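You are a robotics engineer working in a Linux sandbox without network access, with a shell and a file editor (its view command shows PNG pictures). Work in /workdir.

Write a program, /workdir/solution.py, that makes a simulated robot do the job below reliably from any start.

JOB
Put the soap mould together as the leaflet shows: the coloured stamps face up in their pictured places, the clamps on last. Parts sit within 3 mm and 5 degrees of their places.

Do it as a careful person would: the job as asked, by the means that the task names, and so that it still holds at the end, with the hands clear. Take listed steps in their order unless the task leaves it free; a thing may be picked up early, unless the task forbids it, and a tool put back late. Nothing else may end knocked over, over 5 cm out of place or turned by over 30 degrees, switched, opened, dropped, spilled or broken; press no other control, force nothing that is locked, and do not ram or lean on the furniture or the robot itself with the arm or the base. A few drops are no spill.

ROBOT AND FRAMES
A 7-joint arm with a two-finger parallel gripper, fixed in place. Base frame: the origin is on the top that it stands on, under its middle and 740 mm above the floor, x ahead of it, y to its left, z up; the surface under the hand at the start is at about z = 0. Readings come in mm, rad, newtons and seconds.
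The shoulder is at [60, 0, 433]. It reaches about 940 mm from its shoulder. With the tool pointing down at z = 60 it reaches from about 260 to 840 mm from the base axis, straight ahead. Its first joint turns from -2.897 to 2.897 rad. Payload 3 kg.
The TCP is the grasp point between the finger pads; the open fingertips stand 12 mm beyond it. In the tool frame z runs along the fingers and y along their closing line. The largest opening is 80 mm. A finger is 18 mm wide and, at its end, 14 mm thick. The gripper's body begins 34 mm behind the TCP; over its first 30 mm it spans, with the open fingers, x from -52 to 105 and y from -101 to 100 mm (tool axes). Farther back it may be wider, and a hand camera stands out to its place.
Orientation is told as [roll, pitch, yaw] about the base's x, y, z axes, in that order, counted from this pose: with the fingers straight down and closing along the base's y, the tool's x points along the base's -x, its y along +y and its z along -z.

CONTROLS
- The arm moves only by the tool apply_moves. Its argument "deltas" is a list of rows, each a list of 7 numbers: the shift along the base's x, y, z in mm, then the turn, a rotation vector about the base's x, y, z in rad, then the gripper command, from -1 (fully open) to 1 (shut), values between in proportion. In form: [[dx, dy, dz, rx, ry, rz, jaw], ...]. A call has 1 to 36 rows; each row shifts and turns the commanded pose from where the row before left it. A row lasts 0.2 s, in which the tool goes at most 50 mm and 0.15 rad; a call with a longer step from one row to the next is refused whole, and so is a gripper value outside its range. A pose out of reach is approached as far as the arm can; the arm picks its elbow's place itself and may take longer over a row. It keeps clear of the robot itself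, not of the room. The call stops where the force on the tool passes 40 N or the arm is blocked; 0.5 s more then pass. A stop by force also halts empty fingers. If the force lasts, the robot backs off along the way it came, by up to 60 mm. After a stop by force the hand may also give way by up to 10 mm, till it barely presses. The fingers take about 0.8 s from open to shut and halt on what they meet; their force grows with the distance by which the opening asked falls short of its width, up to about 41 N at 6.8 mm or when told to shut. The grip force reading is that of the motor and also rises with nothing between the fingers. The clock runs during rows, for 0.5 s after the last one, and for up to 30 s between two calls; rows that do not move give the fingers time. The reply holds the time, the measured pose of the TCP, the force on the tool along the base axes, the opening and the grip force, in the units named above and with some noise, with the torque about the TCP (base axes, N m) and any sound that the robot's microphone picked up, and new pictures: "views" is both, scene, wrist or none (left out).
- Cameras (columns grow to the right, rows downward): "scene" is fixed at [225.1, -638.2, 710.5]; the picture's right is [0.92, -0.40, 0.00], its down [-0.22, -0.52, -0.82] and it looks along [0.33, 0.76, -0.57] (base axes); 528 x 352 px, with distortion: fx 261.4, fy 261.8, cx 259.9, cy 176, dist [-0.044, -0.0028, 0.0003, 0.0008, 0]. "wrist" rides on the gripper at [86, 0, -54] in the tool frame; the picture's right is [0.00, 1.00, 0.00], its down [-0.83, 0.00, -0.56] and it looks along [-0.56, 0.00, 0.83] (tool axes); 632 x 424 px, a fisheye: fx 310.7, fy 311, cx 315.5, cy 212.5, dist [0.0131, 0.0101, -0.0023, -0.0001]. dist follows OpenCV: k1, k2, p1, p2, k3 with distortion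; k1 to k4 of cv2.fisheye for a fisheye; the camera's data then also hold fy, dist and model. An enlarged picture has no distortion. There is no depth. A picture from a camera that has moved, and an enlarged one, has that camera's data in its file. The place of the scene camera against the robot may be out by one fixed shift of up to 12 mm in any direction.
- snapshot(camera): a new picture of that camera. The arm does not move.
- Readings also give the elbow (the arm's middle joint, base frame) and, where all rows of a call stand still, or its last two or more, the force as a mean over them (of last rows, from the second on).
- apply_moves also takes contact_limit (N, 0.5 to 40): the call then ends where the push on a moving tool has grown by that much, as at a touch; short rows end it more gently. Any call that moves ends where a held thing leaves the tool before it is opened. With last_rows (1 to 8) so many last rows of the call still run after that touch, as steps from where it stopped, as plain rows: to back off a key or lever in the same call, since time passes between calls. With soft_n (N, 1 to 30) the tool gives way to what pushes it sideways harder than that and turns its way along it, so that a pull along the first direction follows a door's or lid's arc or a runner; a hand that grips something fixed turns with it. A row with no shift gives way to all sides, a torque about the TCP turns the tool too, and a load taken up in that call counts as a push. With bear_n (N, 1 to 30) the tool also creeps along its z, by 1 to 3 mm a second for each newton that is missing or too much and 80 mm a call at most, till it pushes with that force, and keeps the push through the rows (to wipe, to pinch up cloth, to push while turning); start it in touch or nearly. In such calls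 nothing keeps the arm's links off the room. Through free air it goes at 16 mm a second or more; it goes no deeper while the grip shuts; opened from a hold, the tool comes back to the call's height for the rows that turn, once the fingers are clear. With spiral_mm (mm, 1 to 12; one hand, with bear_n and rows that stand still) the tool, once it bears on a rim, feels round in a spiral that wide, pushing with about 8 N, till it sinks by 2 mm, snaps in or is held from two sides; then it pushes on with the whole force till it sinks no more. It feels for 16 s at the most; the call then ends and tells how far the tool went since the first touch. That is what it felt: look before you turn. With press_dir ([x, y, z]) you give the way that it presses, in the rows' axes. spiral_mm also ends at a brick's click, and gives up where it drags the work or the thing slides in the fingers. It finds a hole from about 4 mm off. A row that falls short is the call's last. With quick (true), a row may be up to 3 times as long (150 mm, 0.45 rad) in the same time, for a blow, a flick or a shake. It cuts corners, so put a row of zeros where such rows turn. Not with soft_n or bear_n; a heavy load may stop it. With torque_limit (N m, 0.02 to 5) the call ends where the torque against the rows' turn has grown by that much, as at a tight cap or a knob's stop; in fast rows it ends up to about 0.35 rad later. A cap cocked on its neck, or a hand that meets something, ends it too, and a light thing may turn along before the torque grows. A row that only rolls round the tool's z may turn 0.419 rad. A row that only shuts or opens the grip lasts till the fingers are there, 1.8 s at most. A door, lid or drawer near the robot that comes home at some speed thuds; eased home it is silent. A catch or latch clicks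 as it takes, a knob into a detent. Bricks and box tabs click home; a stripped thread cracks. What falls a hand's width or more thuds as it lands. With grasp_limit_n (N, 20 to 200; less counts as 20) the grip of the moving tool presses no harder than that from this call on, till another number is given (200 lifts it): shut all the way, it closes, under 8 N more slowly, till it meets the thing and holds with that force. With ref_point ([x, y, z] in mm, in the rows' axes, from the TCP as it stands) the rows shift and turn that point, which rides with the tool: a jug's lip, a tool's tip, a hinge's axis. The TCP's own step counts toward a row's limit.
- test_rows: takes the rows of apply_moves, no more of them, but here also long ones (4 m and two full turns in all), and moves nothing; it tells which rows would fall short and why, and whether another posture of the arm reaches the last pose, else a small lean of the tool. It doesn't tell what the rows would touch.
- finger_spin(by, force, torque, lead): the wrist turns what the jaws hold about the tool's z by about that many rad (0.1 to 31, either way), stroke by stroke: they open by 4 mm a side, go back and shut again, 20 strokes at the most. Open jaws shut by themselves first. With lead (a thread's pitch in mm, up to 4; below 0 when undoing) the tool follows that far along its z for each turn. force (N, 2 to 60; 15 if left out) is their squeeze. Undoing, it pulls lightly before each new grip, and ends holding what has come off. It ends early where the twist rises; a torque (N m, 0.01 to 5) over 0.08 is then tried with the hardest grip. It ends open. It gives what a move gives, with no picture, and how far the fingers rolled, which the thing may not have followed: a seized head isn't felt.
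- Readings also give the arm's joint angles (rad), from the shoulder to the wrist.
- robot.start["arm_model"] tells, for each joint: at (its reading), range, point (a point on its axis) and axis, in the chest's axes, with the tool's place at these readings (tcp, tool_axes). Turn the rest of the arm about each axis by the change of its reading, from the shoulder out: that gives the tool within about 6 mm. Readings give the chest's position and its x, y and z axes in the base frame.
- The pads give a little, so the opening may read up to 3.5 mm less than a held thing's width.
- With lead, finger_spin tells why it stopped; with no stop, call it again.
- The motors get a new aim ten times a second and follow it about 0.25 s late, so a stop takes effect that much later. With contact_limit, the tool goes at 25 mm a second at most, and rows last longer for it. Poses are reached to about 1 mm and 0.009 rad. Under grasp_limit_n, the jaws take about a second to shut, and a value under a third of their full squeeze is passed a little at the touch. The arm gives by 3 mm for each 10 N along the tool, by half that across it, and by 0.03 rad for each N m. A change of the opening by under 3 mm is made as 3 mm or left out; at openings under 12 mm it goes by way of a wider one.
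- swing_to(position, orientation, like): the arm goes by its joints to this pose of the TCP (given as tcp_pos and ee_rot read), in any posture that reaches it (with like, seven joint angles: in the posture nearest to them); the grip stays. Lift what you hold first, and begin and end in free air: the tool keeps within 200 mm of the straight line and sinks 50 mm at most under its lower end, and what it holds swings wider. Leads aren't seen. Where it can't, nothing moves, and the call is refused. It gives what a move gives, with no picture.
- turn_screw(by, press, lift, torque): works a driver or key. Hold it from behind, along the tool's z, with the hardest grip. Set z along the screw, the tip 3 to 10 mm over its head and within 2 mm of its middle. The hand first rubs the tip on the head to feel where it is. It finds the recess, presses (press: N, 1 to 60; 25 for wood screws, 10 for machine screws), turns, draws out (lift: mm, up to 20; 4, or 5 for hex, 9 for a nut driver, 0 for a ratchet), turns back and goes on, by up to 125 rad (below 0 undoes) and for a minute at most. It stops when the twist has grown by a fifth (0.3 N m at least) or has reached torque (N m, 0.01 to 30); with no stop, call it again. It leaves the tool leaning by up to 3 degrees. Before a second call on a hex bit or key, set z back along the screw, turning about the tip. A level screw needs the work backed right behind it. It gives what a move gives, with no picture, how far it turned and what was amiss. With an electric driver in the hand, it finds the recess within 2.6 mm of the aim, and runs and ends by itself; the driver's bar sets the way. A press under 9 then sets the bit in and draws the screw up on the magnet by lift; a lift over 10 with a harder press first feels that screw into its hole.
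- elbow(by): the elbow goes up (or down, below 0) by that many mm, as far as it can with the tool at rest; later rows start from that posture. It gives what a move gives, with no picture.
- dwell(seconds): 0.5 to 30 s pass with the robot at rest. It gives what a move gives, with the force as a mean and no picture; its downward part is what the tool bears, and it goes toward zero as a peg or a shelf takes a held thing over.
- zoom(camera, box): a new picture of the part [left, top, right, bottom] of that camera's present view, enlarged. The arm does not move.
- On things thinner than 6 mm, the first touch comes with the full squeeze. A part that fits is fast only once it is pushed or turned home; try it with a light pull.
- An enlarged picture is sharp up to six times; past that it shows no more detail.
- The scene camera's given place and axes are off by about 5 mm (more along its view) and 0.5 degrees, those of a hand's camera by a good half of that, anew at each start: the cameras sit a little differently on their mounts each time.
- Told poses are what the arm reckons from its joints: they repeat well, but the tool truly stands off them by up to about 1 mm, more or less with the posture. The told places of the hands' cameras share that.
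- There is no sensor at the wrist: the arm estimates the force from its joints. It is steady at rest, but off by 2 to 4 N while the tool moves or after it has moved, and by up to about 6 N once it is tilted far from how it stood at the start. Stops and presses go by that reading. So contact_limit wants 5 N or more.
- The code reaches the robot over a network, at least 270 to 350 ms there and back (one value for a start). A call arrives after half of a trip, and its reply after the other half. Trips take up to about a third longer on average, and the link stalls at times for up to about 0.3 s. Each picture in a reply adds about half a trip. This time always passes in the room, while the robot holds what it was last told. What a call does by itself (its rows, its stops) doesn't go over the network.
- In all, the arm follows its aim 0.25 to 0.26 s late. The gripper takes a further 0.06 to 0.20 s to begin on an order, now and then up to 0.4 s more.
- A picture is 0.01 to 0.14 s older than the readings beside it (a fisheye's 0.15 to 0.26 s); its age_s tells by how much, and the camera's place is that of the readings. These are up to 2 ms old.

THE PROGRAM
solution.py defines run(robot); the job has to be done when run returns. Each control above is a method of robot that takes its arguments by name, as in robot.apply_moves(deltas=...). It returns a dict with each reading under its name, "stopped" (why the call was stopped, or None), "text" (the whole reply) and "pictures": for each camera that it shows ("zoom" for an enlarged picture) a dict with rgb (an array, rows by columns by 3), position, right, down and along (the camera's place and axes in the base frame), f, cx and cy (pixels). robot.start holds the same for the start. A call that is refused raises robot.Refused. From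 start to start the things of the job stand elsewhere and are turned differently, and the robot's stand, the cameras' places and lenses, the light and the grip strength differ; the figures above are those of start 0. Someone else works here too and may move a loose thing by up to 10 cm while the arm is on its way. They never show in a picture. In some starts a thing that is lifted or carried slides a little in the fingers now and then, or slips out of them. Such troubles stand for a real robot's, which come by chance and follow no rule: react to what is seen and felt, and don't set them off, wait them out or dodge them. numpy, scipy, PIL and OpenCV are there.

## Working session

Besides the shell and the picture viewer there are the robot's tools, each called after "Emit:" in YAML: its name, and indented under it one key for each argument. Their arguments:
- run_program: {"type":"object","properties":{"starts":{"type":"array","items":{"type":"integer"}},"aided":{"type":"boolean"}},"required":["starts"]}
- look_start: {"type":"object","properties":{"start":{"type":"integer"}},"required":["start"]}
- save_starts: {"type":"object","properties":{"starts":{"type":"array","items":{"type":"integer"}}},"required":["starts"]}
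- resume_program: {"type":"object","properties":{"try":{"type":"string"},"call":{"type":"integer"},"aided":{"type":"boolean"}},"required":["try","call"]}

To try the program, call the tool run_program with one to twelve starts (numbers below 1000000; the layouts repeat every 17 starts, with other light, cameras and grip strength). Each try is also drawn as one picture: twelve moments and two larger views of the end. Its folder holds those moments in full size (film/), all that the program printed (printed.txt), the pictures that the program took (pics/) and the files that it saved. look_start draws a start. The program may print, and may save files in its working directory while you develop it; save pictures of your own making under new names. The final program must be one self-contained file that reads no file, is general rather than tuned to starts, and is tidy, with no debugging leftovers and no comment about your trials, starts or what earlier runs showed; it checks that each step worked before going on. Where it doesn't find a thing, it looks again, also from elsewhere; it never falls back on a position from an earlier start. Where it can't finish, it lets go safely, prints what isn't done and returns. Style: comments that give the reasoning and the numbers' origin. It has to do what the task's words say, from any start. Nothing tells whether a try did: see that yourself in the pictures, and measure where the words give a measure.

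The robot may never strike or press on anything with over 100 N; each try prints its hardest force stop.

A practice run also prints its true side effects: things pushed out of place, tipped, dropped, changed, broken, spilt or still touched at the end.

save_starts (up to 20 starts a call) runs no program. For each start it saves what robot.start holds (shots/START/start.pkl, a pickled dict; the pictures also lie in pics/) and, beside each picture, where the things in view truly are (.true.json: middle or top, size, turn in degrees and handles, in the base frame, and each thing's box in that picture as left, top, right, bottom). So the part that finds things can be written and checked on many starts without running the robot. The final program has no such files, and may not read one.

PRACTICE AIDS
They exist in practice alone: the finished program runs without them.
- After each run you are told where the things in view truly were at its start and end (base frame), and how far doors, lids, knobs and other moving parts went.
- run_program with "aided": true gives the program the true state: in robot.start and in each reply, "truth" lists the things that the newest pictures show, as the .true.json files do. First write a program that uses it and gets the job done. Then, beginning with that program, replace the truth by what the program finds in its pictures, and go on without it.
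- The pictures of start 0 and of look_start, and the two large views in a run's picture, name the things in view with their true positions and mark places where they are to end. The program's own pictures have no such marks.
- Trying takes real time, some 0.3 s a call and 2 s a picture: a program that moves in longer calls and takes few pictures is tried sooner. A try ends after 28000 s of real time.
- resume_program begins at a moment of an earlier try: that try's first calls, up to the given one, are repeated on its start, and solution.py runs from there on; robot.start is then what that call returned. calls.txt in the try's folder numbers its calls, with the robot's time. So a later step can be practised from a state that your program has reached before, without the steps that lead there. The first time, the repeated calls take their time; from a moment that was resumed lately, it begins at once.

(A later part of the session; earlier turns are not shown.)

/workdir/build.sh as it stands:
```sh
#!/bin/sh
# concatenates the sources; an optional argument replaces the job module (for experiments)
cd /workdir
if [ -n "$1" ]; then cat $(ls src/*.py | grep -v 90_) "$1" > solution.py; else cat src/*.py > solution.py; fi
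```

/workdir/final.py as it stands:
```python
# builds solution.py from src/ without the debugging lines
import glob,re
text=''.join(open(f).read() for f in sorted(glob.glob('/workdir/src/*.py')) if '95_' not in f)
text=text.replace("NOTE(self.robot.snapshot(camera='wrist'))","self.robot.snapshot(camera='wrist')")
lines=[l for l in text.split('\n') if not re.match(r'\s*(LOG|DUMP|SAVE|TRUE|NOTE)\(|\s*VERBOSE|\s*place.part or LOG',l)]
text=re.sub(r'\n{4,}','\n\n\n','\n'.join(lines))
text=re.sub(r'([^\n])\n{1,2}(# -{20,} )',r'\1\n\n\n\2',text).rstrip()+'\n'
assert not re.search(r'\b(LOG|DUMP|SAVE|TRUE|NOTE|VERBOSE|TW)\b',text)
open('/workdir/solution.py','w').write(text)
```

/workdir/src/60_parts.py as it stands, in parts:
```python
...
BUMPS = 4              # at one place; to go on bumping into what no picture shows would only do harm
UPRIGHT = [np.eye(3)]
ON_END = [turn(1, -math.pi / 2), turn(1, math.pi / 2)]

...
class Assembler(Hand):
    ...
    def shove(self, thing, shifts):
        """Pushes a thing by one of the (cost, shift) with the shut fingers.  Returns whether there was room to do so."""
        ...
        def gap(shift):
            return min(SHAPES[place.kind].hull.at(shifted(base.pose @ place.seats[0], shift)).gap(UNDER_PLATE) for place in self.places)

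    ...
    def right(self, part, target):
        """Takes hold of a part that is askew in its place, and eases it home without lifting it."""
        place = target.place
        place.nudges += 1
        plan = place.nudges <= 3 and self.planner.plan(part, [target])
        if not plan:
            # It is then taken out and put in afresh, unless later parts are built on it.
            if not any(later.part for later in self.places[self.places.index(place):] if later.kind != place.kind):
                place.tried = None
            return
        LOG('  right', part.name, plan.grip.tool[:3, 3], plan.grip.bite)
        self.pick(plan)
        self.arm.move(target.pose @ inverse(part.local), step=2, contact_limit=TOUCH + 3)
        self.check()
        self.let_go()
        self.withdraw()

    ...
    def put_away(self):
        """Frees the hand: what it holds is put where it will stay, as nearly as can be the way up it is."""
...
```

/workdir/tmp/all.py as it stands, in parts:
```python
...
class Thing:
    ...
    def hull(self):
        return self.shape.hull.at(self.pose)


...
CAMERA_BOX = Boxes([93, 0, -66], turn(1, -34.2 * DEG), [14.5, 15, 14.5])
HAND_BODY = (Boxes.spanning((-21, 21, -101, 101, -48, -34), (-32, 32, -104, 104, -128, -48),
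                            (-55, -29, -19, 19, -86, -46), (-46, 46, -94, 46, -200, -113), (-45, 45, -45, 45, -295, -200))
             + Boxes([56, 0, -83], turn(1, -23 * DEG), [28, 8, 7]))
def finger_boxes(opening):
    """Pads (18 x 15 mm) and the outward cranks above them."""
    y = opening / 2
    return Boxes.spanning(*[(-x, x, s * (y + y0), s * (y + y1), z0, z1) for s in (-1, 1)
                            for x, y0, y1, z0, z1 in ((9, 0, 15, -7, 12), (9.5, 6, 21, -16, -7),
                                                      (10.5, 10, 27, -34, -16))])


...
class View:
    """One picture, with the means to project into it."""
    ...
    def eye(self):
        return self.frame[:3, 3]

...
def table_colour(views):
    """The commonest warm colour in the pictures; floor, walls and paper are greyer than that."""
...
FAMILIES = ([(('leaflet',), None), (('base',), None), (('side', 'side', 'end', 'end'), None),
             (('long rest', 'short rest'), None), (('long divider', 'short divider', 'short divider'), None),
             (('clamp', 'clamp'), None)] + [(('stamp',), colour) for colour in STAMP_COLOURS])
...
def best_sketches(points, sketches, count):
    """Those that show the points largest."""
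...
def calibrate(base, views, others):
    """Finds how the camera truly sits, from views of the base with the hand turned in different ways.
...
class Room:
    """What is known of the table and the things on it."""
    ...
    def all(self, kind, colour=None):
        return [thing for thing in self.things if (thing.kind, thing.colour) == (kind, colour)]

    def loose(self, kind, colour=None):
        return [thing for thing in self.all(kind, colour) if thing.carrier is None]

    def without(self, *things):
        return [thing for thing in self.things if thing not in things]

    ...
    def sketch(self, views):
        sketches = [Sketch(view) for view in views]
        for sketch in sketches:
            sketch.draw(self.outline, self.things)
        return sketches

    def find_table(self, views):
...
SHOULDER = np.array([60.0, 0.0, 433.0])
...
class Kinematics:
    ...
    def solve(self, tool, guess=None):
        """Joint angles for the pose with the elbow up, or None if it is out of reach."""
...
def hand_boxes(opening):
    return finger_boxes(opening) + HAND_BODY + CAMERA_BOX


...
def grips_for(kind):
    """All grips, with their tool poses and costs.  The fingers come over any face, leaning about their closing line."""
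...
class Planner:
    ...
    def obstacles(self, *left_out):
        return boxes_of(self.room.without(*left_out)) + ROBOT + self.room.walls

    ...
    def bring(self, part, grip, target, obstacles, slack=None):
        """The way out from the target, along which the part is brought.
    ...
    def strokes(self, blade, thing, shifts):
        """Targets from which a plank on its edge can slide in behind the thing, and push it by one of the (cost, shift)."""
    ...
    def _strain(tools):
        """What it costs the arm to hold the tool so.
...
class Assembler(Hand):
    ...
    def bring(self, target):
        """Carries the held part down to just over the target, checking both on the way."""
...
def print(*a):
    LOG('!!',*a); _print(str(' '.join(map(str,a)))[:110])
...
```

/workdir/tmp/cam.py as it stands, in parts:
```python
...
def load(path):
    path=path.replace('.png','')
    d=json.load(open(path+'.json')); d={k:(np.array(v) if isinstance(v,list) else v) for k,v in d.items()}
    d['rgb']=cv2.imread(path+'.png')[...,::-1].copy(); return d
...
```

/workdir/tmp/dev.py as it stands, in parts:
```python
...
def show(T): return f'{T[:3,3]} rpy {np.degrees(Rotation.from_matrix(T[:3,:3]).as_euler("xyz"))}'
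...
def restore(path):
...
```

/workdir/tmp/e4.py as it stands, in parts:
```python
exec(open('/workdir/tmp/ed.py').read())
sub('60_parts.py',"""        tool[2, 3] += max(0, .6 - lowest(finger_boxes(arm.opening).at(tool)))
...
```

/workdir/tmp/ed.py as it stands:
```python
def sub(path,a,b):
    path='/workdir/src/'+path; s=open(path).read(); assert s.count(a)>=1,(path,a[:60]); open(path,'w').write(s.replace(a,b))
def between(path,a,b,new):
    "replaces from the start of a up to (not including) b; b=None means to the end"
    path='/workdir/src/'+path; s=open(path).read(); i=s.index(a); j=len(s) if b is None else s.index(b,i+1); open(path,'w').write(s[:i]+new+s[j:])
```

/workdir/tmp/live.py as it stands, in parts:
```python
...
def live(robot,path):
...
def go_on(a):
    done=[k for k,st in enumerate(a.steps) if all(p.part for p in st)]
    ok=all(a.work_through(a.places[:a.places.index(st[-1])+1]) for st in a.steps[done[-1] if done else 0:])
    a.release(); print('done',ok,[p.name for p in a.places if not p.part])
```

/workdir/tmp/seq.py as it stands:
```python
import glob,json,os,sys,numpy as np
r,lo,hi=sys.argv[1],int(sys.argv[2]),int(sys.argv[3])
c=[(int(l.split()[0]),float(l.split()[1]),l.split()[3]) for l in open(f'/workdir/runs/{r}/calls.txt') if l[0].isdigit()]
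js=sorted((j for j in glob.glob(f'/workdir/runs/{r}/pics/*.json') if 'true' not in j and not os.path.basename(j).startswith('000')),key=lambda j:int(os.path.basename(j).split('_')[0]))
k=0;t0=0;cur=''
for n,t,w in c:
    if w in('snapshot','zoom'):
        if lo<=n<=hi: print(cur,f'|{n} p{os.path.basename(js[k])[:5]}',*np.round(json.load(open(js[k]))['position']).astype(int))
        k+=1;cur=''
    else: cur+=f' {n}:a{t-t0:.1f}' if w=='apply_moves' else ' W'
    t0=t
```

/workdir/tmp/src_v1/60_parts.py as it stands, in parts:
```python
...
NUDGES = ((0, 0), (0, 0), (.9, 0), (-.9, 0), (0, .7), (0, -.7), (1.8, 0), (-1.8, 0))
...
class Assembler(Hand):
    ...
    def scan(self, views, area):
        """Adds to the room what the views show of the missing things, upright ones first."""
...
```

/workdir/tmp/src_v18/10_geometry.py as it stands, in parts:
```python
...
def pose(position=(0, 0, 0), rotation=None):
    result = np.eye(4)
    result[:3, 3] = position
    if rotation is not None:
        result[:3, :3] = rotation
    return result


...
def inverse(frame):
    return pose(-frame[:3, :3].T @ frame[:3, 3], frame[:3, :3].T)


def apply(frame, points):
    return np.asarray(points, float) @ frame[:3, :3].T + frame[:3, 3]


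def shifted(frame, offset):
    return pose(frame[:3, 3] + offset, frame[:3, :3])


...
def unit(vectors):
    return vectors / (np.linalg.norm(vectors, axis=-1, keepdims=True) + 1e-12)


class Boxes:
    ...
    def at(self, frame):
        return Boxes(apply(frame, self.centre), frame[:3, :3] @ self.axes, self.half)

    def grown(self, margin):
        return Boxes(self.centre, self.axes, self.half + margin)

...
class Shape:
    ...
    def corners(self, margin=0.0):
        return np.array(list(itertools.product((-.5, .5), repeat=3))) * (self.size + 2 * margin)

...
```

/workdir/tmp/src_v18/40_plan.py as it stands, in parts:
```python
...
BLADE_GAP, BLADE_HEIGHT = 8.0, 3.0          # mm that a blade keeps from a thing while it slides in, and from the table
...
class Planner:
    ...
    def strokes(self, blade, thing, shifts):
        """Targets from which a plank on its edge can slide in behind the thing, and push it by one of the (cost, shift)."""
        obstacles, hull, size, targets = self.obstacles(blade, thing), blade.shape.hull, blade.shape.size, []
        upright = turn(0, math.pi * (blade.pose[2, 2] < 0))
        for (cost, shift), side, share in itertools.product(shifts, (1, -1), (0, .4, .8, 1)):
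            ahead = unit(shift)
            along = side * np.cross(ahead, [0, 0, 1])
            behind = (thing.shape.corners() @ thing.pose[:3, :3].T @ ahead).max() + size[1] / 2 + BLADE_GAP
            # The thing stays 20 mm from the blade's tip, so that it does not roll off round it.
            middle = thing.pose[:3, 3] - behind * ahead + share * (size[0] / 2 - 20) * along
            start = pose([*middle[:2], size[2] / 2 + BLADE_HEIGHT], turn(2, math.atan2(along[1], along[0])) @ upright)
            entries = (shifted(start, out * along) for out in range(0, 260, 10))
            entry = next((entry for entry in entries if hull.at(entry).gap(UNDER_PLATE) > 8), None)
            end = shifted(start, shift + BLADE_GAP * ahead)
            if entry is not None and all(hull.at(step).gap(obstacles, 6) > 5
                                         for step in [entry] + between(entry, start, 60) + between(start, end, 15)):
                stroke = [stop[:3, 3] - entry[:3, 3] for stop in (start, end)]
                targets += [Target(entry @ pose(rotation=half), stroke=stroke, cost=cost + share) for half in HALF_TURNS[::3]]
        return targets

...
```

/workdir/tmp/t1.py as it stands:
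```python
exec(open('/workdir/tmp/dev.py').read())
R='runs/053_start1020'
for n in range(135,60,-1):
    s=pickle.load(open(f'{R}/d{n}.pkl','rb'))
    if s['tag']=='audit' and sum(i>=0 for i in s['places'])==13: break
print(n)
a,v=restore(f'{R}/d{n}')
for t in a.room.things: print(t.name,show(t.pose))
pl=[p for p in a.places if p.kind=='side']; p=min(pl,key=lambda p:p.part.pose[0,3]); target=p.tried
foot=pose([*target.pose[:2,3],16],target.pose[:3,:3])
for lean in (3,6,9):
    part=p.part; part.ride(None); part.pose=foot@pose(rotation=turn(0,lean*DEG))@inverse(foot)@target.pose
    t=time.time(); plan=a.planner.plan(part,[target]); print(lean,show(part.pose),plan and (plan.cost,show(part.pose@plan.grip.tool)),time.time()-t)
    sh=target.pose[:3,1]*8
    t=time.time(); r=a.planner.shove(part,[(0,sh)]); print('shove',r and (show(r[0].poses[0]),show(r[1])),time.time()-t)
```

```bash
cd /workdir && cat > tmp/e1.py <<'E'
exec(open('/workdir/tmp/ed.py').read())
sub('src/60_parts.py','''        """Takes hold of a part that is askew in its place, and eases it home without lifting it."""
        place = target.place
        place.nudges += 1
        plan = place.nudges <= 3 and self.planner.plan(part, [target])
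        if not plan:
''','''        """Takes hold of a part that is askew in its place, and eases it home without lifting it."""
        place = target.place
        place.nudges += 1
        plan = place.nudges <= NUDGES and self.planner.plan(part, [target])
        if not plan:
            # With no room for a grip, a leaning part is pushed back by its top, and by 1.5 mm more for the arm's give.
            lean = ((target.pose - part.pose) @ [0, 0, target.pose[2, 2] * part.shape.size[2] / 2, 1])[:3] * [1, 1, 0]
            if place.nudges <= NUDGES and np.linalg.norm(lean) > 2 and self.shove(part, [(0, lean + 1.5 * unit(lean))]):
                return self.put_away()
''')
sub('src/60_parts.py','''UPRIGHT = [np.eye(3)]
''','''NUDGES = 3             # at a part that is askew in its place; what does not yield to so many is jammed
UPRIGHT = [np.eye(3)]
''')
sub('src/40_plan.py','''            end = shifted(start, shift + BLADE_GAP * ahead)
            steps = [start] + between(start, end, 15)
''','''            end = shifted(start, shift + hand.at(start).gap(thing.hull) * ahead)
            steps = [start] + between(start, end, 15)
''')
E
python3 tmp/e1.py; grep -n "def gap" -A22 src/10_geometry.py; 
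cat > tmp/j221.py <<'E'
def run(robot):
    import json,glob
    exec(open('/workdir/tmp/live.py').read(),globals())
    a=live(robot,'053_start1020/d117'); a.arm.aim=a.arm.pose.copy(); a.way=None
    def mk(f):
        d=json.load(open(f.replace('.png','.json'))); d={k:(np.array(v) if isinstance(v,list) else v) for k,v in d.items()}
        d['rgb']=cv2.imread(f)[...,::-1].copy(); v=View(d,a.camera)
        v.screen=(finger_boxes(87).grown(2)+HAND_BODY).at(v.told@inverse(a.planner.mount)); return v
    fs=[f for f in sorted(glob.glob('/workdir/runs/078_start221/pics/*wrist.png')) if '000_' not in f][:15]
    a.camera.offset=np.eye(4); vs=[mk(f) for f in fs]; a.camera.table=table_colour(vs[:11])
    r=Room(); r.find_table(vs[:11]); r.scan(vs[:11],SHOULDER,1050,FAMILIES[:2]); b=r.all('base')[0]; r.things=r.without(b)
    print('cal',calibrate(b,vs[11:]+[s.view for s in best_sketches(apply(b.pose,b.shape.corners()),r.sketch(vs[:11]),3)],r.things),b.pose[:3,3])
    a.base.pose=b.pose
    go_on(a)
E
timeout 100 python3 tmp/t1.py | grep shove; ls runs/078_start221/pics | head -8; ./build.sh tmp/j221.py
```

```text
108:    def gap(self, other, far=60.0):
109-        """Least distance to the other boxes, by separating axes; below 0 where they overlap."""
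110-        offset = other.centre[None] - self.centre[:, None]
111-        ours = np.linalg.norm(self.half, axis=1)[:, None]
112-        outside = abs(np.einsum('ijk,jkl->ijl', offset, other.axes)) - other.half
113-        i, j = np.nonzero(np.linalg.norm(np.maximum(outside, 0), axis=2) < ours + far)
114-        if not len(i):
115-            return far
116-        a, b = self.axes[i].transpose(0, 2, 1), other.axes[j].transpose(0, 2, 1)
117-        crossed = np.cross(a[:, :, None], b[:, None]).reshape(-1, 9, 3)
118-        length = np.linalg.norm(crossed, axis=2, keepdims=True)
119-        crossed = np.where(length > 1e-3, crossed / np.maximum(length, 1e-3), a[:, :1])
120-        trial = np.concatenate([a, b, crossed], 1)
121-        apart = (abs(trial @ offset[i, j][..., None]) - abs(trial @ self.axes[i]) @ self.half[i][..., None]
122-                 - abs(trial @ other.axes[j]) @ other.half[j][..., None])
123-        return min(far, apart.max(1).min())
124-
125-
126-class Shape:
127-    """A block with rectangular cuts, centred on its own frame.
128-
129-    It is divided into cells along all cutting planes; the edges and the
130-    solid boxes both follow from those cells.
shove ('[178.28 200.43  79.97] rpy [-165.      0.   -179.93]', '[194.28 200.45  79.97] rpy [-165.      0.   -179.93]') 0.5856077671051025
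shove ('[176.87 200.43  80.06] rpy [-165.      0.   -179.93]', '[192.87 200.45  80.06] rpy [-165.      0.   -179.93]') 0.5826356410980225
shove ('[172.47 200.43  80.01] rpy [-165.      0.   -179.93]', '[188.47 200.44  80.01] rpy [-165.      0.   -179.93]') 0.5731260776519775
000_scene.json
000_scene.png
000_wrist.json
000_wrist.png
003_wrist.json
003_wrist.png
006_wrist.json
006_wrist.png
Traceback (most recent call last):
  File "/workdir/tmp/e1.py", line 2, in <module>
    sub('src/60_parts.py','''        """Takes hold of a part that is askew in its place, and eases it home without lifting it."""
    ~~~^^^^^^^^^^^^^^^^^^^^^^^^^^^^^^^^^^^^^^^^^^^^^^^^^^^^^^^^^^^^^^^^^^^^^^^^^^^^^^^^^^^^^^^^^^^^^^^^^^^^^^^^^^^^^^^^^^^^^^^^^^
            place = target.place
            ^^^^^^^^^^^^^^^^^^^^
    ...<11 lines>...
                    return self.put_away()
                    ^^^^^^^^^^^^^^^^^^^^^^
    ''')
    ^^^^
  File "<string>", line 2, in sub
FileNotFoundError: [Errno 2] No such file or directory: '/workdir/src/src/60_parts.py'
```

```bash
cd /workdir && sed -i "s#'src/#'#" tmp/e1.py && python3 tmp/e1.py && diff -r src tmp/src_v18; ./build.sh tmp/j221.py; python3 -c "import ast;ast.parse(open('solution.py').read())"
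```

```text
diff -r src/40_plan.py tmp/src_v18/40_plan.py
259c259
<             end = shifted(start, shift + hand.at(start).gap(thing.hull) * ahead)
---
>             end = shifted(start, shift + BLADE_GAP * ahead)
diff -r src/60_parts.py tmp/src_v18/60_parts.py
14d13
< NUDGES = 3             # at a part that is askew in its place; what does not yield to so many is jammed
569c568
<         plan = place.nudges <= NUDGES and self.planner.plan(part, [target])
---
>         plan = place.nudges <= 3 and self.planner.plan(part, [target])
571,574d569
<             # With no room for a grip, a leaning part is pushed back by its top, and by 1.5 mm more for the arm's give.
<             lean = ((target.pose - part.pose) @ [0, 0, target.pose[2, 2] * part.shape.size[2] / 2, 1])[:3] * [1, 1, 0]
<             if place.nudges <= NUDGES and np.linalg.norm(lean) > 2 and self.shove(part, [(0, lean + 1.5 * unit(lean))]):
<                 return self.put_away()
```

Emit:
resume_program:
  try: "078_start221"
  call: 485

```text
start 221: the program ran to its end; ended at 1322 s after 107 calls; force stops 0; side effects: none; picture: runs/080_start221/film.png
truly, at the start (base frame, mm): pink soap stamp middle [484.0, 113.0, 6.0], turned 141.0 degrees; orange soap stamp middle [264.0, 9.0, 6.0], turned 97.0 degrees; yellow soap stamp middle [331.0, -27.0, 6.0], turned -4.0 degrees; green soap stamp middle [196.0, -200.0, 6.0], turned -67.0 degrees; purple soap stamp middle [671.0, -72.0, 6.0], turned 134.0 degrees; blue soap stamp middle [378.0, -266.0, 6.0], turned -57.0 degrees; dark mould clamp middle [183.0, 459.0, 14.0], turned 78.0 degrees; dark mould clamp middle [526.0, 484.0, 14.0], turned 86.0 degrees; long divider middle [372.0, 534.0, 29.0], turned -82.0 degrees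; mould side middle [419.0, 540.0, 33.0], turned -82.0 degrees; mould side middle [467.0, 547.0, 33.0], turned 98.0 degrees; short divider middle [395.0, -93.0, 29.0], turned -101.0 degrees; short divider middle [436.0, -100.0, 29.0], turned -101.0 degrees; mould end middle [478.0, -108.0, 29.0], turned -101.0 degrees; mould end middle [519.0, -116.0, 29.0], turned -101.0 degrees; slotted rest middle [457.0, -104.0, 10.0], turned -101.0 degrees
truly, at the end (base frame, mm): pink soap stamp middle [326.0, 256.0, 26.0], turned -90.0 degrees; orange soap stamp middle [326.0, 200.0, 26.0], turned 90.0 degrees; yellow soap stamp middle [326.0, 144.0, 26.0], turned -90.0 degrees; green soap stamp middle [250.0, 256.0, 26.0], turned -90.0 degrees; purple soap stamp middle [250.0, 200.0, 26.0], turned -90.0 degrees; blue soap stamp middle [250.0, 144.0, 26.0], turned -90.0 degrees; dark mould clamp middle [288.0, 309.0, 62.0], turned 0.0 degrees; dark mould clamp middle [288.0, 91.0, 62.0], turned -180.0 degrees; long divider middle [288.0, 200.0, 47.0], turned -90.0 degrees; mould side middle [208.0, 200.0, 43.0], turned -90.0 degrees; mould side middle [368.0, 200.0, 43.0], turned 90.0 degrees; short divider middle [287.0, 228.0, 47.0], turned 0.0 degrees; short divider middle [287.0, 172.0, 47.0], turned -180.0 degrees; mould end middle [287.0, 288.0, 47.0], turned -180.0 degrees; mould end middle [287.0, 112.0, 47.0], turned 0.0 degrees; soap mould base middle [284.0, 200.0, 12.0], turned -90.0 degrees
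cal 0.6134028641216476 [284.2 199.4  12. ]
done True []
```

```bash
cd /workdir; python3 final.py >/dev/null; grep -v "stamp" runs/080_start221/log.txt | cut -c1-170 | head -40; cat > tmp/t2.py <<'E'
exec(open('/workdir/tmp/dev.py').read())
R='runs/065_start1057'
for n in range(1,8):
    s=pickle.load(open(f'{R}/d{n}.pkl','rb')); print(n,s['tag'])
a,v=restore(f'{R}/d3')
for t in a.room.things: print(t.name,show(t.pose))
E
timeout 100 python3 tmp/t2.py; head -30 runs/065_start1057/log.txt | cut -c1-170; for d in runs/*; do grep -H "borrow end\|borrow clamp\|borrow side" $d/log.txt 2>/dev/null | head -2 | cut -c1-150; done; grep -l "making room" runs/*/printed.txt | xargs grep "making room"
```

```text
!! cal 0.6134028641216476 [284.2 199.4  12. ]
[m1]  locate 0.68 0 0 [-0.5  0.3 -0.5  0.1 -0.1  0.2]
[m2]  locate 0.66 0 0 [ 0.4 -0.6 -0.1  0.1  0.1 -0.1]
[d1]  sight side 0.67 0.6 
  sight side 0.62 8.2 [-0.5 -3.8  1.1  8.3 -0.1 -0.1]
  sight end 0.64 0.6 
  sight end 0.71 0.3 
  sight long divider 0.84 1.0 
  sight short divider 0.87 0.2 
  sight short divider 0.86 0.4 
  right side [-55.   0.  19.] 20
[d2]  near 0.68 [-0.9 -0.   0.2  0.3  0.1  0.1]
  width 11.9
side t=1103
[m3]  locate 0.68 0 0 [-0.3  1.   0.3 -0.1 -0.1  0.2]
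[m4]  locate 0.59 0 0 [ 0.6 -1.1 -0.   0.1  0.1 -0.2]
[d3]  sight side 0.67 0.6 
  sight side 0.72 0.8 
  sight end 0.64 0.6 
  sight end 0.65 0.5 
  sight long divider 0.83 0.6 
  sight short divider 0.89 0.3 
  sight short divider 0.90 0.4 
[m5]  locate 0.76 0 0 [-0.8  1.1 -0.1 -0.1 -0.1  0.1]
[m6]  locate 0.66 0 0 [ 0.8 -1.3  0.4 -0.   0.1 -0.1]
[d4]  sight side 0.68 0.6 
  sight side 0.74 0.6 
  sight end 0.65 0.5 
  sight end 0.66 0.5 
  sight long divider 0.80 0.5 
  sight short divider 0.88 0.3 
  sight short divider 0.87 0.4 
clamp t=1127
[d5]  inspect 0.66 [182.3 458.5  14.3] up [ 0. -0.  1.] [   0.8    0.    -0.5    0.1   -0.1 -179.7]
    true-est [ 0.7 -0.6 -0.3] tilt 0 est 0.2
  plan 2.5 seat [21.   0.  17.4] lean 10 bite 10
[d6]  near 0.86 [-0.1 -0.   0.1  0.   0.1  0.1]
  width 11.6
[d7]  held 0.80 [ 0.6 -0.2 -0.3 -0.   0.3 -0. ]
    true-est [-102.6  151.9 -143.6] tilt 0 est 0.4
1 survey
2 examine
3 near
4 examine
5 examine
6 near
7 held
base [234.5  249.38  12.  ] rpy [  0.03  -0.   -90.17]
leaflet [585.9  325.59 132.39] rpy [-30.03   0.25 -89.7 ]
end [ 548.97 -126.28    5.23] rpy [ 89.93   0.08 177.91]
side [343.44 570.9   28.47] rpy [  0.21  -0.3  -90.51]
side [393.06 565.84  33.41] rpy [-0.06 -0.37 89.39]
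short divider [349.14 -36.12  28.77] rpy [-1.67  2.29 92.21]
clamp [250.   571.15  13.89] rpy [-0.08 -0.06 89.37]
clamp [ -5.42 369.86  13.96] rpy [ 0.16 -0.09 -1.67]
pink stamp [ 257.22 -184.35    5.7 ] rpy [  0.02   0.   -94.13]
orange stamp [173.63  42.98   5.48] rpy [  0.01   0.02 -94.58]
yellow stamp [175.85 -98.81   5.9 ] rpy [ -0.06  -0.01 174.54]
green stamp [ 371.05 -175.73    5.56] rpy [   0.01   -0.01 -131.72]
purple stamp [580.95  14.36   5.6 ] rpy [ 0.01 -0.02  8.71]
blue stamp [270.64 -64.54   5.78] rpy [  -0.     -0.   -168.55]
end [454.03 235.11  22.68] rpy [  0.42  -0.02 -69.15]
short rest [412.47 -35.29  10.17] rpy [  0.17   0.14 -89.96]
short divider [390.63 -33.18  28.97] rpy [  0.01  -0.01 -90.1 ]
cal 0.58 [234.5 249.4  12. ] [-1.2  0.8  4.4 -0.   0.   0.3]
[d1]  lacks ['long rest', 'long divider']
[d2]  inspect 0.68 [454.  235.1  22.7] up [0. 0. 1.] [-0.5 -0.  -0.5  0.1 -0.  -0.2]
    true-est [-0.8  0.3  0.3] tilt 0 est 0.4
  borrow end -6.0 [-20.   0.  21.] [112.2 306.9  26. ] [ -0. -10.   0.] [ 48.  -10.1   0. ]
[d3]  near 0.63 [ 0.1 -0.1  0.4 -0.  -0.1  0.1]
  width 11.6
  INJECT end [452.1 239.2 151.2]
  SOUND None 117.8
!! making room: the end slipped out
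  found base [0.1 6.7 0.4 0.2 0.3 0. ]
[m1][m2][m3]  locate 0.61 0 -6 [ 0.2 -6.8 -0.6 -0.1 -0.3 -0.1]
[m4]  locate 0.61 0 0 [-0.5 -0.   0.1 -0.  -0.1  0.1]
[d4][d5]  inspect 0.70 [447.8 242.5  21.8] up [0. 0. 1.] [-0.1  0.1 -1.1  0.3 -0.   0.2]
    true-est [-0.4  0.4  1.2] tilt 0 est 0.4
  borrow end -6.6 [-10.   0.  21.] [112.  307.1  26. ] [ -0. -10.   0.] [ 48.  -10.1   0. ]
[d6]  near 0.64 [ 0.5 -0.   0.9  0.  -0.1  0. ]
  width 11.6
[d7]  held 0.72 [-0.6  0.2  0.8 -0.3  0.3  0. ]
  held again 0.72 [-0.6  0.2  0.8 -0.3  0.3  0. ]
    true-est [-0.4  0.1 -0.4] tilt 0 est 0.4
  stroke [111.6 316.7  44.8] [0.7, -1.7, 3.2] None
  stroke [111.3 306.7  45.5] [1.3, -1.1, 2.4] None
  stroke [158.1 305.9  45.4] [-8.5, -2.7, 2.5] None
[d8]  held 0.85 [ 0.7 -0.3 -0.9 -0.5 -0.4 -0.2]
    true-est [ 0.8  0.4 -0.8] tilt 0 est 0.5
  found base [ 3.  -3.7  0.4 -0.1  0.3 -1.8]
[m5]  locate 0.62 0 0 [ 0.1  0.2  0.  -0.  -0.2 -0. ]
[m6]  locate 0.64 0 0 [-0.3 -0.5 -0.1  0.1 -0.1 -0.1]
pink stamp t=236
runs/035_start120/log.txt:  borrow end 0.6 [-58.   -0.  -17.9] [ 230.9 -105.5   26. ] [-63.4  48.8   0. ] [ 33. 174.   0.]
runs/035_start120/log.txt:  borrow end -3.7 [-57.1   0.  -17.4] [ 230.5 -105.7   26. ] [-63.3  48.9   0. ] [ 33.3 173.9   0. ]
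runs/036_start122/log.txt:  borrow end -5.6 [-20.   0.  25.] [112.  307.5  26. ] [ -0. -10.   0.] [ 48.  -10.2   0. ]
runs/036_start130/log.txt:  borrow end 1.8 [-1.   0.  26.4] [ 358.9 -356.2   23. ]
runs/042_start139/log.txt:  borrow end -6.2 [-20.   0.  21.] [112.6 307.7  26. ] [ -0. -10.   0.] [ 48.  -10.1   0. ]
runs/042_start145/log.txt:  borrow end 1.2 [ 1.   0.  16.4] [ 219. -437.   23.]
runs/044_start147/log.txt:  borrow end 1.9 [ 1.   0.  26.4] [ 358.9 -356.2   23. ]
runs/044_start153/log.txt:  borrow end 8.1 [89.   0.   3.9] [165.2 -33.8  26. ] [0. 0. 0.] [67.9  3.7  0. ]
runs/044_start153/log.txt:  borrow end 8.8 [89.   0.   3.9] [165.2 -33.7  26. ] [0. 0. 0.] [67.9  3.7  0. ]
runs/044_start156/log.txt:  borrow end -6.0 [-10.   0.  25.] [111.7 308.4  26. ] [ -0.1 -10.    0. ] [ 47.9 -10.3   0. ]
runs/044_start156/log.txt:  borrow end -7.1 [ 1.   0.  16.4] [110.9 303.7  26. ] [ -0.1 -30.    0. ] [ 47.9 -30.2   0. ]
runs/045_start162/log.txt:  borrow end 1.3 [ 1.   0.  16.4] [ 219. -437.   23.]
runs/045_start164/log.txt:  borrow end 1.9 [-1.   0.  26.4] [ 358.9 -356.2   23. ]
runs/045_start173/log.txt:  borrow end -5.8 [-20.   0.  21.] [111.9 307.5  26. ] [ -0.1 -10.    0. ] [ 47.9 -10.3   0. ]
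runs/045_start173/log.txt:  borrow end 0.6 [-3.   0.  17.9] [ 154.8 -171.8   26. ] [0. 0. 0.] [ 95.6 -21.4   0. ]
runs/047_start1010/log.txt:  borrow clamp 4.2 [-35.   0.  21.] [ 256.5 -421.4   14. ]
runs/047_start1014/log.txt:  borrow end 1.8 [-1.   0.  26.4] [ 358.9 -356.2   23. ]
runs/053_start1023/log.txt:  borrow end -5.9 [-20.   0.  21.] [111.2 306.7  26. ] [  0. -10.   0.] [ 48. -10.   0.]
runs/053_start1023/log.txt:  borrow clamp 4.3 [-21.    0.   22.4] [ 501.7 -255.    14. ]
runs/053_start1031/log.txt:  borrow end 1.8 [-1.   0.  26.4] [ 358.9 -356.2   23. ]
runs/053_start1035/log.txt:  borrow clamp 1.9 [-21.    0.    7.4] [ 15.6 508.1  14. ]
runs/053_start1035/log.txt:  borrow clamp 1.9 [21.   0.   7.4] [ 15.6 508.1  14. ]
runs/055_start1029/log.txt:  borrow end 1.3 [ 1.   0.  16.4] [ 219. -437.   23.]
runs/062_start1040/log.txt:  borrow end -6.6 [-10.   0.  21.] [112.2 308.6  26. ] [ -0. -10.   0.] [ 48.  -10.2   0. ]
runs/062_start1040/log.txt:  borrow end -6.6 [-10.   0.  21.] [111.9 309.4  26. ] [ -0. -10.   0.] [ 48.  -10.2   0. ]
runs/062_start1042/log.txt:  borrow clamp 2.6 [-35.   0.   6.] [ 140.7 -457.9   14. ]
runs/062_start1046/log.txt:  borrow end 1.3 [ 1.   0.  16.4] [ 219. -437.   23.]
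runs/062_start1048/log.txt:  borrow end 1.8 [-1.   0.  26.4] [ 358.9 -356.2   23. ]
runs/062_start1048/log.txt:  borrow end 1.8 [-1.   0.  26.4] [ 358.9 -356.2   23. ]
runs/062_start1050/log.txt:  borrow clamp 1.9 [-21.    0.    7.4] [  60. -465.   14.]
runs/062_start1050/log.txt:  borrow clamp 3.1 [-21.    9.4   0. ] [  60. -465.    6.]
runs/065_start1055/log.txt:  borrow clamp 3.3 [21.   0.  21.4] [ 19.5 463.2  14. ]
runs/065_start1057/log.txt:  borrow end -6.0 [-20.   0.  21.] [112.2 306.9  26. ] [ -0. -10.   0.] [ 48.  -10.1   0. ]
runs/065_start1057/log.txt:  borrow end -6.6 [-10.   0.  21.] [112.  307.1  26. ] [ -0. -10.   0.] [ 48.  -10.1   0. ]
runs/044_start156/printed.txt:making room: the end has slid too far in the fingers
runs/062_start1040/printed.txt:making room: the end slipped out
runs/063_start190/printed.txt:making room: the end has slid too far in the fingers
runs/065_start1057/printed.txt:making room: the end slipped out
runs/078_start224/printed.txt:making room: the end slipped out
```

```bash
cd /workdir && python3 - <<'E'
s=open('tmp/j221.py').read()
s=s.replace("    go_on(a)\n","    pl=a.planner.plan; a.planner.plan=lambda part,*r,**k: None if part.kind=='side' else pl(part,*r,**k)\n    go_on(a)\n")
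open('tmp/j221.py','w').write(s)
E
./build.sh tmp/j221.py; cat > tmp/t2.py <<'E'
exec(open('/workdir/tmp/dev.py').read())
R='runs/065_start1057'
a,v=restore(f'{R}/d3')
base=a.base; P=a.planner
blade=[t for t in a.room.loose('end') if abs(t.pose[2,2])>.98][0]
shifts=[(0,base.pose[:3,1]*40)]
T=P.strokes(blade,base,shifts); plan=P.plan(blade,T); print(plan.grip.bite,plan.grip.tool[:3,3],show(plan.target.pose@plan.grip.tool))
grips,tools,costs=grips_for('end'); ob=P.obstacles(blade)
for g in grips:
    if g.bite==20 and abs(g.tool[:3,:3]-plan.grip.tool[:3,:3]).max()<.01 and abs(g.tool[0,3])<25:
        tool=plan.target.pose@g.tool; hand=hand_boxes(17)
        print(g.tool[:3,3],round(g.cost,2),bool(P.bring(blade,g,plan.target,ob)),[(round(hand.at(shifted(tool,s)).gap(base.boxes),1),round(hand.at(shifted(tool,s)).gap(ob),1),P.model.solve(shifted(tool,s)) is not None) for s in plan.target.stroke])
E
timeout 100 python3 tmp/t2.py; grep -n "stroke\|making\|INJ\|held" runs/062_start1040/log.txt | head -14 | cut -c1-150;  grep -n "stroke\|making\|INJ\|held\|borrow" runs/044_start156/log.txt | head -14 | cut -c1-150
```

```text
14 [-20.   0.  21.] [112.22 326.94  47.  ] rpy [-180.      0.     89.83]
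[ 0.  0. 15.] 4.0 False [(np.float64(5.0), np.float64(5.0), True), (np.float64(5.0), np.float64(5.0), False)]
[10.  0. 15.] 4.35 False [(np.float64(5.0), np.float64(5.0), True), (np.float64(5.0), np.float64(5.0), False)]
[-10.   0.  15.] 1.35 True [(np.float64(5.0), np.float64(5.0), True), (np.float64(5.1), np.float64(5.1), True)]
[20.  0. 15.] 4.87 False [(np.float64(5.0), np.float64(5.0), True), (np.float64(5.0), np.float64(5.0), False)]
[-20.   0.  15.] 1.87 True [(np.float64(5.0), np.float64(5.0), True), (np.float64(5.1), np.float64(5.1), True)]
9:  INJECT end [454.4 235.5 119.1]
11:!! making room: the end slipped out
21:[d7]  held 0.75 [-0.5 -0.3  0.7 -0.1  0.3 -0. ]
23:  stroke [112.1 318.6  46.4] [0.8, -1.3, 1.3] None
24:  stroke [112.1 308.5  46.2] [0.4, 0.4, -1.1] None
25:  stroke [157.9 308.6  45.9] [-5.0, 0.6, -1.4] None
26:[d8]  held 0.80 [ 0.5 -0.2 -1.6 -0.1  0.1 -0.2]
38:[d12]  held 0.79 [-0.1 -0.3  0.2  0.2  0.2 -0.1]
41:[d13]  held 0.81 [ 0.  -0.4 -0.1 -0.2 -0.1  0. ]
44:[d14]  held 0.82 [ 0.2  0.4 -0.2 -0.   0.  -0.1]
54:  INJECT orange stamp [ 472.6 -292.8  158.4]
62:[d22]  held 0.93 [0.3 0.2 0.3 0.1 0.  0. ]
69:[d25]  held 0.75 [-0.3 -0.4  1.  -0.   0.5 -0. ]
83:  INJECT orange stamp [ 393.9 -318.3   95.9]
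4:  borrow end -6.0 [-10.   0.  25.] [111.7 308.4  26. ] [ -0.1 -10.    0. ] [ 47.9 -10.3   0. ]
7:[d4]  held 0.73 [ 0.3 -0.4  0.7  0.2 -0.2 -0.2]
8:!! making room: the end has slid too far in the fingers
12:[d5]  held 0.76 [-1.1  0.3 -3.3  0.1  3.1  0. ]
14:  borrow end -7.1 [ 1.   0.  16.4] [110.9 303.7  26. ] [ -0.1 -30.    0. ] [ 47.9 -30.2   0. ]
17:[d8]  held 0.74 [ 0.   0.6 -0.3 -0.1  0.1 -0.6]
18:  stroke [111.7 304.4  43.2] [-0.4, 0.6, -1.9] None
19:  stroke [111.4 274.8  43.6] [-0.1, -0.9, -2.5] None
20:  stroke [157.5 273.8  43.4] [-6.4, -0.4, -1.3] None
21:[d9]  held 0.80 [-0.5 -0.3  0.5  0.5  0.4 -0.3]
31:[d12]  held 0.78 [-0.1  0.4  0.4 -0.   0.3 -0.3]
33:[d13]  held 0.80 [ 0.3 -0.3 -0.1  0.1 -0.1 -0. ]
35:[d14]  held 0.83 [ 0.2  0.   0.3 -0.  -0.1 -0.2]
43:[d19]  held 0.72 [-0.8 -0.6  0.2  0.3  0.3 -0.1]
```

Emit:
resume_program:
  try: "078_start221"
  call: 485

```text
start 221: the program ran to its end; ended at 1330 s after 106 calls; force stops 0; side effects: none; picture: runs/081_start221/film.png
truly, at the start (base frame, mm): pink soap stamp middle [484.0, 113.0, 6.0], turned 141.0 degrees; orange soap stamp middle [264.0, 9.0, 6.0], turned 97.0 degrees; yellow soap stamp middle [331.0, -27.0, 6.0], turned -4.0 degrees; green soap stamp middle [196.0, -200.0, 6.0], turned -67.0 degrees; purple soap stamp middle [671.0, -72.0, 6.0], turned 134.0 degrees; blue soap stamp middle [378.0, -266.0, 6.0], turned -57.0 degrees; dark mould clamp middle [183.0, 459.0, 14.0], turned 78.0 degrees; dark mould clamp middle [526.0, 484.0, 14.0], turned 86.0 degrees; long divider middle [372.0, 534.0, 29.0], turned -82.0 degrees; mould side middle [419.0, 540.0, 33.0], turned -82.0 degrees; mould side middle [467.0, 547.0, 33.0], turned 98.0 degrees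; short divider middle [395.0, -93.0, 29.0], turned -101.0 degrees; short divider middle [436.0, -100.0, 29.0], turned -101.0 degrees; mould end middle [478.0, -108.0, 29.0], turned -101.0 degrees; mould end middle [519.0, -116.0, 29.0], turned -101.0 degrees; slotted rest middle [457.0, -104.0, 10.0], turned -101.0 degrees
truly, at the end (base frame, mm): pink soap stamp middle [326.0, 256.0, 26.0], turned -90.0 degrees; orange soap stamp middle [326.0, 200.0, 26.0], turned 90.0 degrees; yellow soap stamp middle [326.0, 144.0, 26.0], turned -90.0 degrees; green soap stamp middle [250.0, 256.0, 26.0], turned -90.0 degrees; purple soap stamp middle [250.0, 200.0, 26.0], turned -90.0 degrees; blue soap stamp middle [250.0, 144.0, 26.0], turned -90.0 degrees; dark mould clamp middle [288.0, 309.0, 62.0], turned 0.0 degrees; dark mould clamp middle [288.0, 91.0, 62.0], turned -180.0 degrees; long divider middle [288.0, 200.0, 47.0], turned -90.0 degrees; mould side middle [208.0, 200.0, 43.0], turned -90.0 degrees; mould side middle [368.0, 200.0, 43.0], turned 90.0 degrees; short divider middle [287.0, 228.0, 47.0], turned 0.0 degrees; short divider middle [287.0, 172.0, 47.0], turned -180.0 degrees; mould end middle [288.0, 288.0, 47.0], turned -180.0 degrees; mould end middle [287.0, 112.0, 47.0], turned 0.0 degrees; soap mould base middle [285.0, 200.0, 12.0], turned -90.0 degrees
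cal 0.6134028641216476 [284.2 199.4  12. ]
done True []
```

```bash
cd /workdir; python3 final.py >/dev/null; grep -v "stamp" runs/081_start221/log.txt | cut -c1-170 | head -24; cat >> tmp/t2.py <<'E'
for g in grips:
    if g.bite in(14,20) and abs(g.tool[:3,:3]-plan.grip.tool[:3,:3]).max()<.01 and g.tool[0,3] in(-10,-20):
        tool=blade.pose@g.tool; hand=hand_boxes(30)
        print('fetch',g.tool[:3,3],g.cost,P._strain(tool[None]),P._strain((plan.target.pose@g.tool)[None]),hand.at(tool).gap(ob),P.model.solve(tool) is not None,blade.shape.hull.at(inverse(g.tool)).gap(HAND_BODY + CAMERA_BOX, 60))
print(plan.cost,plan.opening)
E
timeout 100 python3 tmp/t2.py | tail -6; python3 tmp/seq.py 078_start224 30 58; cat tmp/peek.py; cat src/30_arm.py
```

```text
!! cal 0.6134028641216476 [284.2 199.4  12. ]
[m1]  locate 0.68 0 0 [-0.6  0.5 -0.5  0.1 -0.   0.2]
[m2]  locate 0.66 0 0 [ 0.6 -1.1 -0.   0.   0.  -0.1]
[d1]  sight side 0.69 0.5 
  sight side 0.64 8.0 [-0.5 -3.7  1.   8.3 -0.  -0.1]
  sight end 0.64 0.5 
  sight end 0.72 0.2 
  sight long divider 0.81 1.0 
  sight short divider 0.88 0.2 
  sight short divider 0.84 0.3 
  shove side [173.4 201.3  80.4] [192.7 200.1  80.4] [-0.  -0.3 -1. ]
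  pushed [19.5 -1.2 -1.4] [0.2, 0.2, -0.9] None
side t=1110
[m3]  locate 0.66 0 0 [-0.5  1.3 -0.1 -0.  -0.1  0. ]
[m4]  locate 0.61 0 0 [ 0.3 -1.  -0.2  0.1  0.1 -0.1]
[d2]  sight side 0.71 0.5 
  sight side 0.70 0.7 
  sight end 0.72 0.7 
  sight end 0.65 0.4 
  sight long divider 0.84 0.5 
  sight short divider 0.89 0.3 
  sight short divider 0.90 0.3 
[m5]  locate 0.75 0 0 [-0.5  0.9  0.3 -0.1 -0.1  0.1]
[m6]  locate 0.66 0 0 [ 0.5 -0.9  0.  -0.   0.1 -0.1]
[-20.   0.  15.] 1.87 True [(np.float64(5.0), np.float64(5.0), True), (np.float64(5.1), np.float64(5.1), True)]
fetch [-10.   0.  21.] 1.611744818331871 [0.13] [0.] 2.318520970423881 True 32.0
fetch [-10.   0.  15.] 1.3546019611890139 [0.13] [0.] -0.7201353332710971 True 26.0
fetch [-20.   0.  21.] 2.1302753041008677 [0.25] [0.] 5.3350458636291815 True 32.0
fetch [-20.   0.  15.] 1.8731324469580106 [0.25] [0.] 2.296389559934246 True 26.0
3.178066103766842 30.0
 W |31 p038_w 326 379 304
 32:a26.3 W |34 p044_w 411 209 244
 W |36 p046_w 515 132 244
 W 38:a5.1 |39 p051_w 419 326 138
 40:a2.1 41:a2.0 42:a1.8 43:a1.8 44:a1.7 W |46 p060_w 112 404 229
 47:a4.7 48:a2.5 49:a1.2 50:a2.6 51:a1.9 52:a2.7 W |54 p070_w 331 389 392
 W |56 p072_w 350 242 392
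def run(robot):
    s=robot.start; print(s.get('stopped'),s.get('tcp_pos'),s.get('ee_rot'),s.get('ft_force'),s.get('width'))
# ---------------------------------------------------------------- the arm

TOOL_DOWN = np.diag([-1.0, 1.0, -1.0])     # the tool's axes at roll = pitch = yaw = 0
FULL_OPENING = 80.0
SHOULDER = np.array([60.0, 0.0, 433.0])
JOINT_MARGIN = 0.04                        # rad kept from every joint's stop
ROLL_MARGIN = 0.15                         # the robot does not work round the last joint's stop as this model does


def tool_pose(position, yaw, pitch):
    """At pitch 0 the camera looks along the yaw and 56 degrees down; more pitch steepens its view."""
    return pose(position, turn(2, yaw) @ turn(1, pitch) @ TOOL_DOWN)


def between(start, end, step):
    """Evenly spaced poses on the straight way, the start left out.  A row of the robot's may turn by 0.15 rad."""
    shift = end[:3, 3] - start[:3, 3]
    spin = to_rotvec(end[:3, :3] @ start[:3, :3].T)
    count = max(1, math.ceil(np.linalg.norm(shift) / step), math.ceil(np.linalg.norm(spin) / .14))
    return [pose(start[:3, 3] + shift * part, from_rotvec(spin * part) @ start[:3, :3])
            for part in np.arange(1, count + 1) / count]


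def polar(position):
    """Distance and bearing from the first joint's axis."""
    x, y = position[0] - SHOULDER[0], position[1] - SHOULDER[1]
    return math.hypot(x, y), math.atan2(y, x)


def from_polar(radius, bearing, height):
    return np.array([SHOULDER[0] + radius * math.cos(bearing), SHOULDER[1] + radius * math.sin(bearing), height])


class Kinematics:
    """The arm's model, to choose postures and to tell what is within reach."""

    def __init__(self, start):
        model = start['arm_model']
        chest = pose(start['chest position'], np.array(start['chest axes']).T)
        self.at, self.range = np.array(model['at']), np.array(model['range'])
        self.points = apply(chest, model['point'])
        self.axes = unit(np.array(model['axis']) @ chest[:3, :3].T)
        left, _, right = np.linalg.svd(np.array(model['tool_axes']).T)
        self.tool = chest @ pose(model['tcp'], left @ right)

    def forward(self, joints):
        """The tool's pose, and a point on each joint's axis with that axis."""
        frame, points, axes = np.eye(4), [], []
        for point, axis, angle in zip(self.points, self.axes, joints - self.at):
            points.append(frame[:3, :3] @ point + frame[:3, 3])
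            axes.append(frame[:3, :3] @ axis)
            rotation = from_rotvec(axis * angle)
            frame = frame @ pose(point - rotation @ point, rotation)
        return frame @ self.tool, np.array(points), np.array(axes)

    def forearm(self, joints):
        """A box round the forearm and the wrist, which bulges by 135 mm to one side."""
        _, points, axes = self.forward(joints)
        along, across = axes[4] * np.sign(axes[4] @ (points[4] - points[3])), axes[5]
        return Boxes.spanning((-380, 60, -60, 135, -60, 60)).at(pose(points[4], np.c_[along, across, np.cross(along, across)]))

    def solve(self, tool, guess=None):
        """Joint angles for the pose with the elbow up, or None if it is out of reach."""
        if guess is None:
            bearing = polar(apply(tool, [0, 0, -200]))[1]
            heading = tool[:3, 1]
            twist = wrap(math.atan2(-heading[0], heading[1]) - bearing - 45 * DEG) + 45 * DEG
            guess = [bearing, .4, 0, 2.0, 0, .8, -twist]
        joints = np.array(guess, float)
        low, high = self.range.T + [[JOINT_MARGIN], [-JOINT_MARGIN]]
        for _ in range(40):
            now, points, axes = self.forward(joints)
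            # 200 mm is the tool's length: it makes turns comparable with shifts.
            miss = np.r_[tool[:3, 3] - now[:3, 3], 200 * to_rotvec(tool[:3, :3] @ now[:3, :3].T)]
            if np.linalg.norm(miss) < .5:
                return joints if low[6] + ROLL_MARGIN < joints[6] < high[6] - ROLL_MARGIN else None
            slope = np.c_[np.cross(axes, now[:3, 3] - points), 200 * axes].T
            # The third and fifth joints take the arm out of its upright plane: they are used sparingly.
            ease = np.array([1, 1, .1, 1, .3, 1, 1])
            for _ in range(2):
                step = ease * (slope.T @ np.linalg.solve((slope * ease) @ slope.T + 30 * np.eye(6), miss))
                ease[((joints <= low) & (step < 0)) | ((joints >= high) & (step > 0))] = 0
            moved = np.clip(joints + step * min(1, .5 / abs(step).max()), low, high)
            if abs(moved - joints).max() < 2e-4:
                break
            joints = moved
        return None


class Arm:
    """Moves the tool through absolute poses and keeps the latest readings."""

    def __init__(self, robot):
        self.robot = robot
        self.model = Kinematics(robot.start)
        self.opening = FULL_OPENING          # as asked; the reading is self.width
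        self._note(robot.start)
        self.aim = self.pose

    def _note(self, reply):
        self.reply = reply
        NOTE(reply)
        self.pose = pose(reply['tcp_pos'], Rotation.from_euler('xyz', reply['ee_rot']).as_matrix() @ TOOL_DOWN)
        self.width = reply['width']
        self.joints = np.array(reply['joint angles'])

    def _rows(self, poses, start):
        jaw = 1 - 2 * self.opening / FULL_OPENING
        return [[*map(float, b[:3, 3] - a[:3, 3]), *map(float, to_rotvec(b[:3, :3] @ a[:3, :3].T)), float(jaw)]
                for a, b in zip([start] + poses, poses)]

    def follow(self, poses, **options):
        """Goes through the poses, one a row.  Returns why it was stopped, or None."""
        for first in range(0, len(poses), 36):
            chunk = poses[first:first + 36]
            self._note(self.robot.apply_moves(deltas=self._rows(chunk, self.aim), **options))
            self.aim = chunk[-1]
            miss = twist_between(self.aim, self.pose)
            short = np.linalg.norm(miss[:3]) > 6 or np.linalg.norm(miss[3:]) > 3 * DEG
            why = self.reply['stopped'] or (short and 'the arm fell short')
            if why:
                self.aim = self.pose
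                return why
        return None

    def move(self, *targets, step=25.0, **options):
        """Straight from each pose to the next, `step` mm a row."""
        return self.follow([row for a, b in zip((self.aim,) + targets, targets) for row in between(a, b, step)], **options)

    def swing(self, target, joints, stride):
        """Goes by the joints to the posture, in parts of so many rad at most.  Returns why it was stopped, or None."""
        start, count = self.joints, math.ceil(abs(joints - self.joints).max() / stride + 1e-9)
        for k in range(1, count + 1):
            posture = start + (joints - start) * k / count
            tool = target if k == count else self.model.forward(posture)[0]
            angles = Rotation.from_matrix(tool[:3, :3] @ TOOL_DOWN).as_euler('xyz')
            self._note(self.robot.swing_to(position=tool[:3, 3].tolist(), orientation=angles.tolist(), like=posture.tolist()))
            self.aim = self.pose if self.reply['stopped'] else tool
            if self.reply['stopped']:
                return self.reply['stopped']
        return None

    def set_opening(self, opening):
        self.opening = float(np.clip(opening, 0, FULL_OPENING))
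        self.follow([self.aim] * 3)
```

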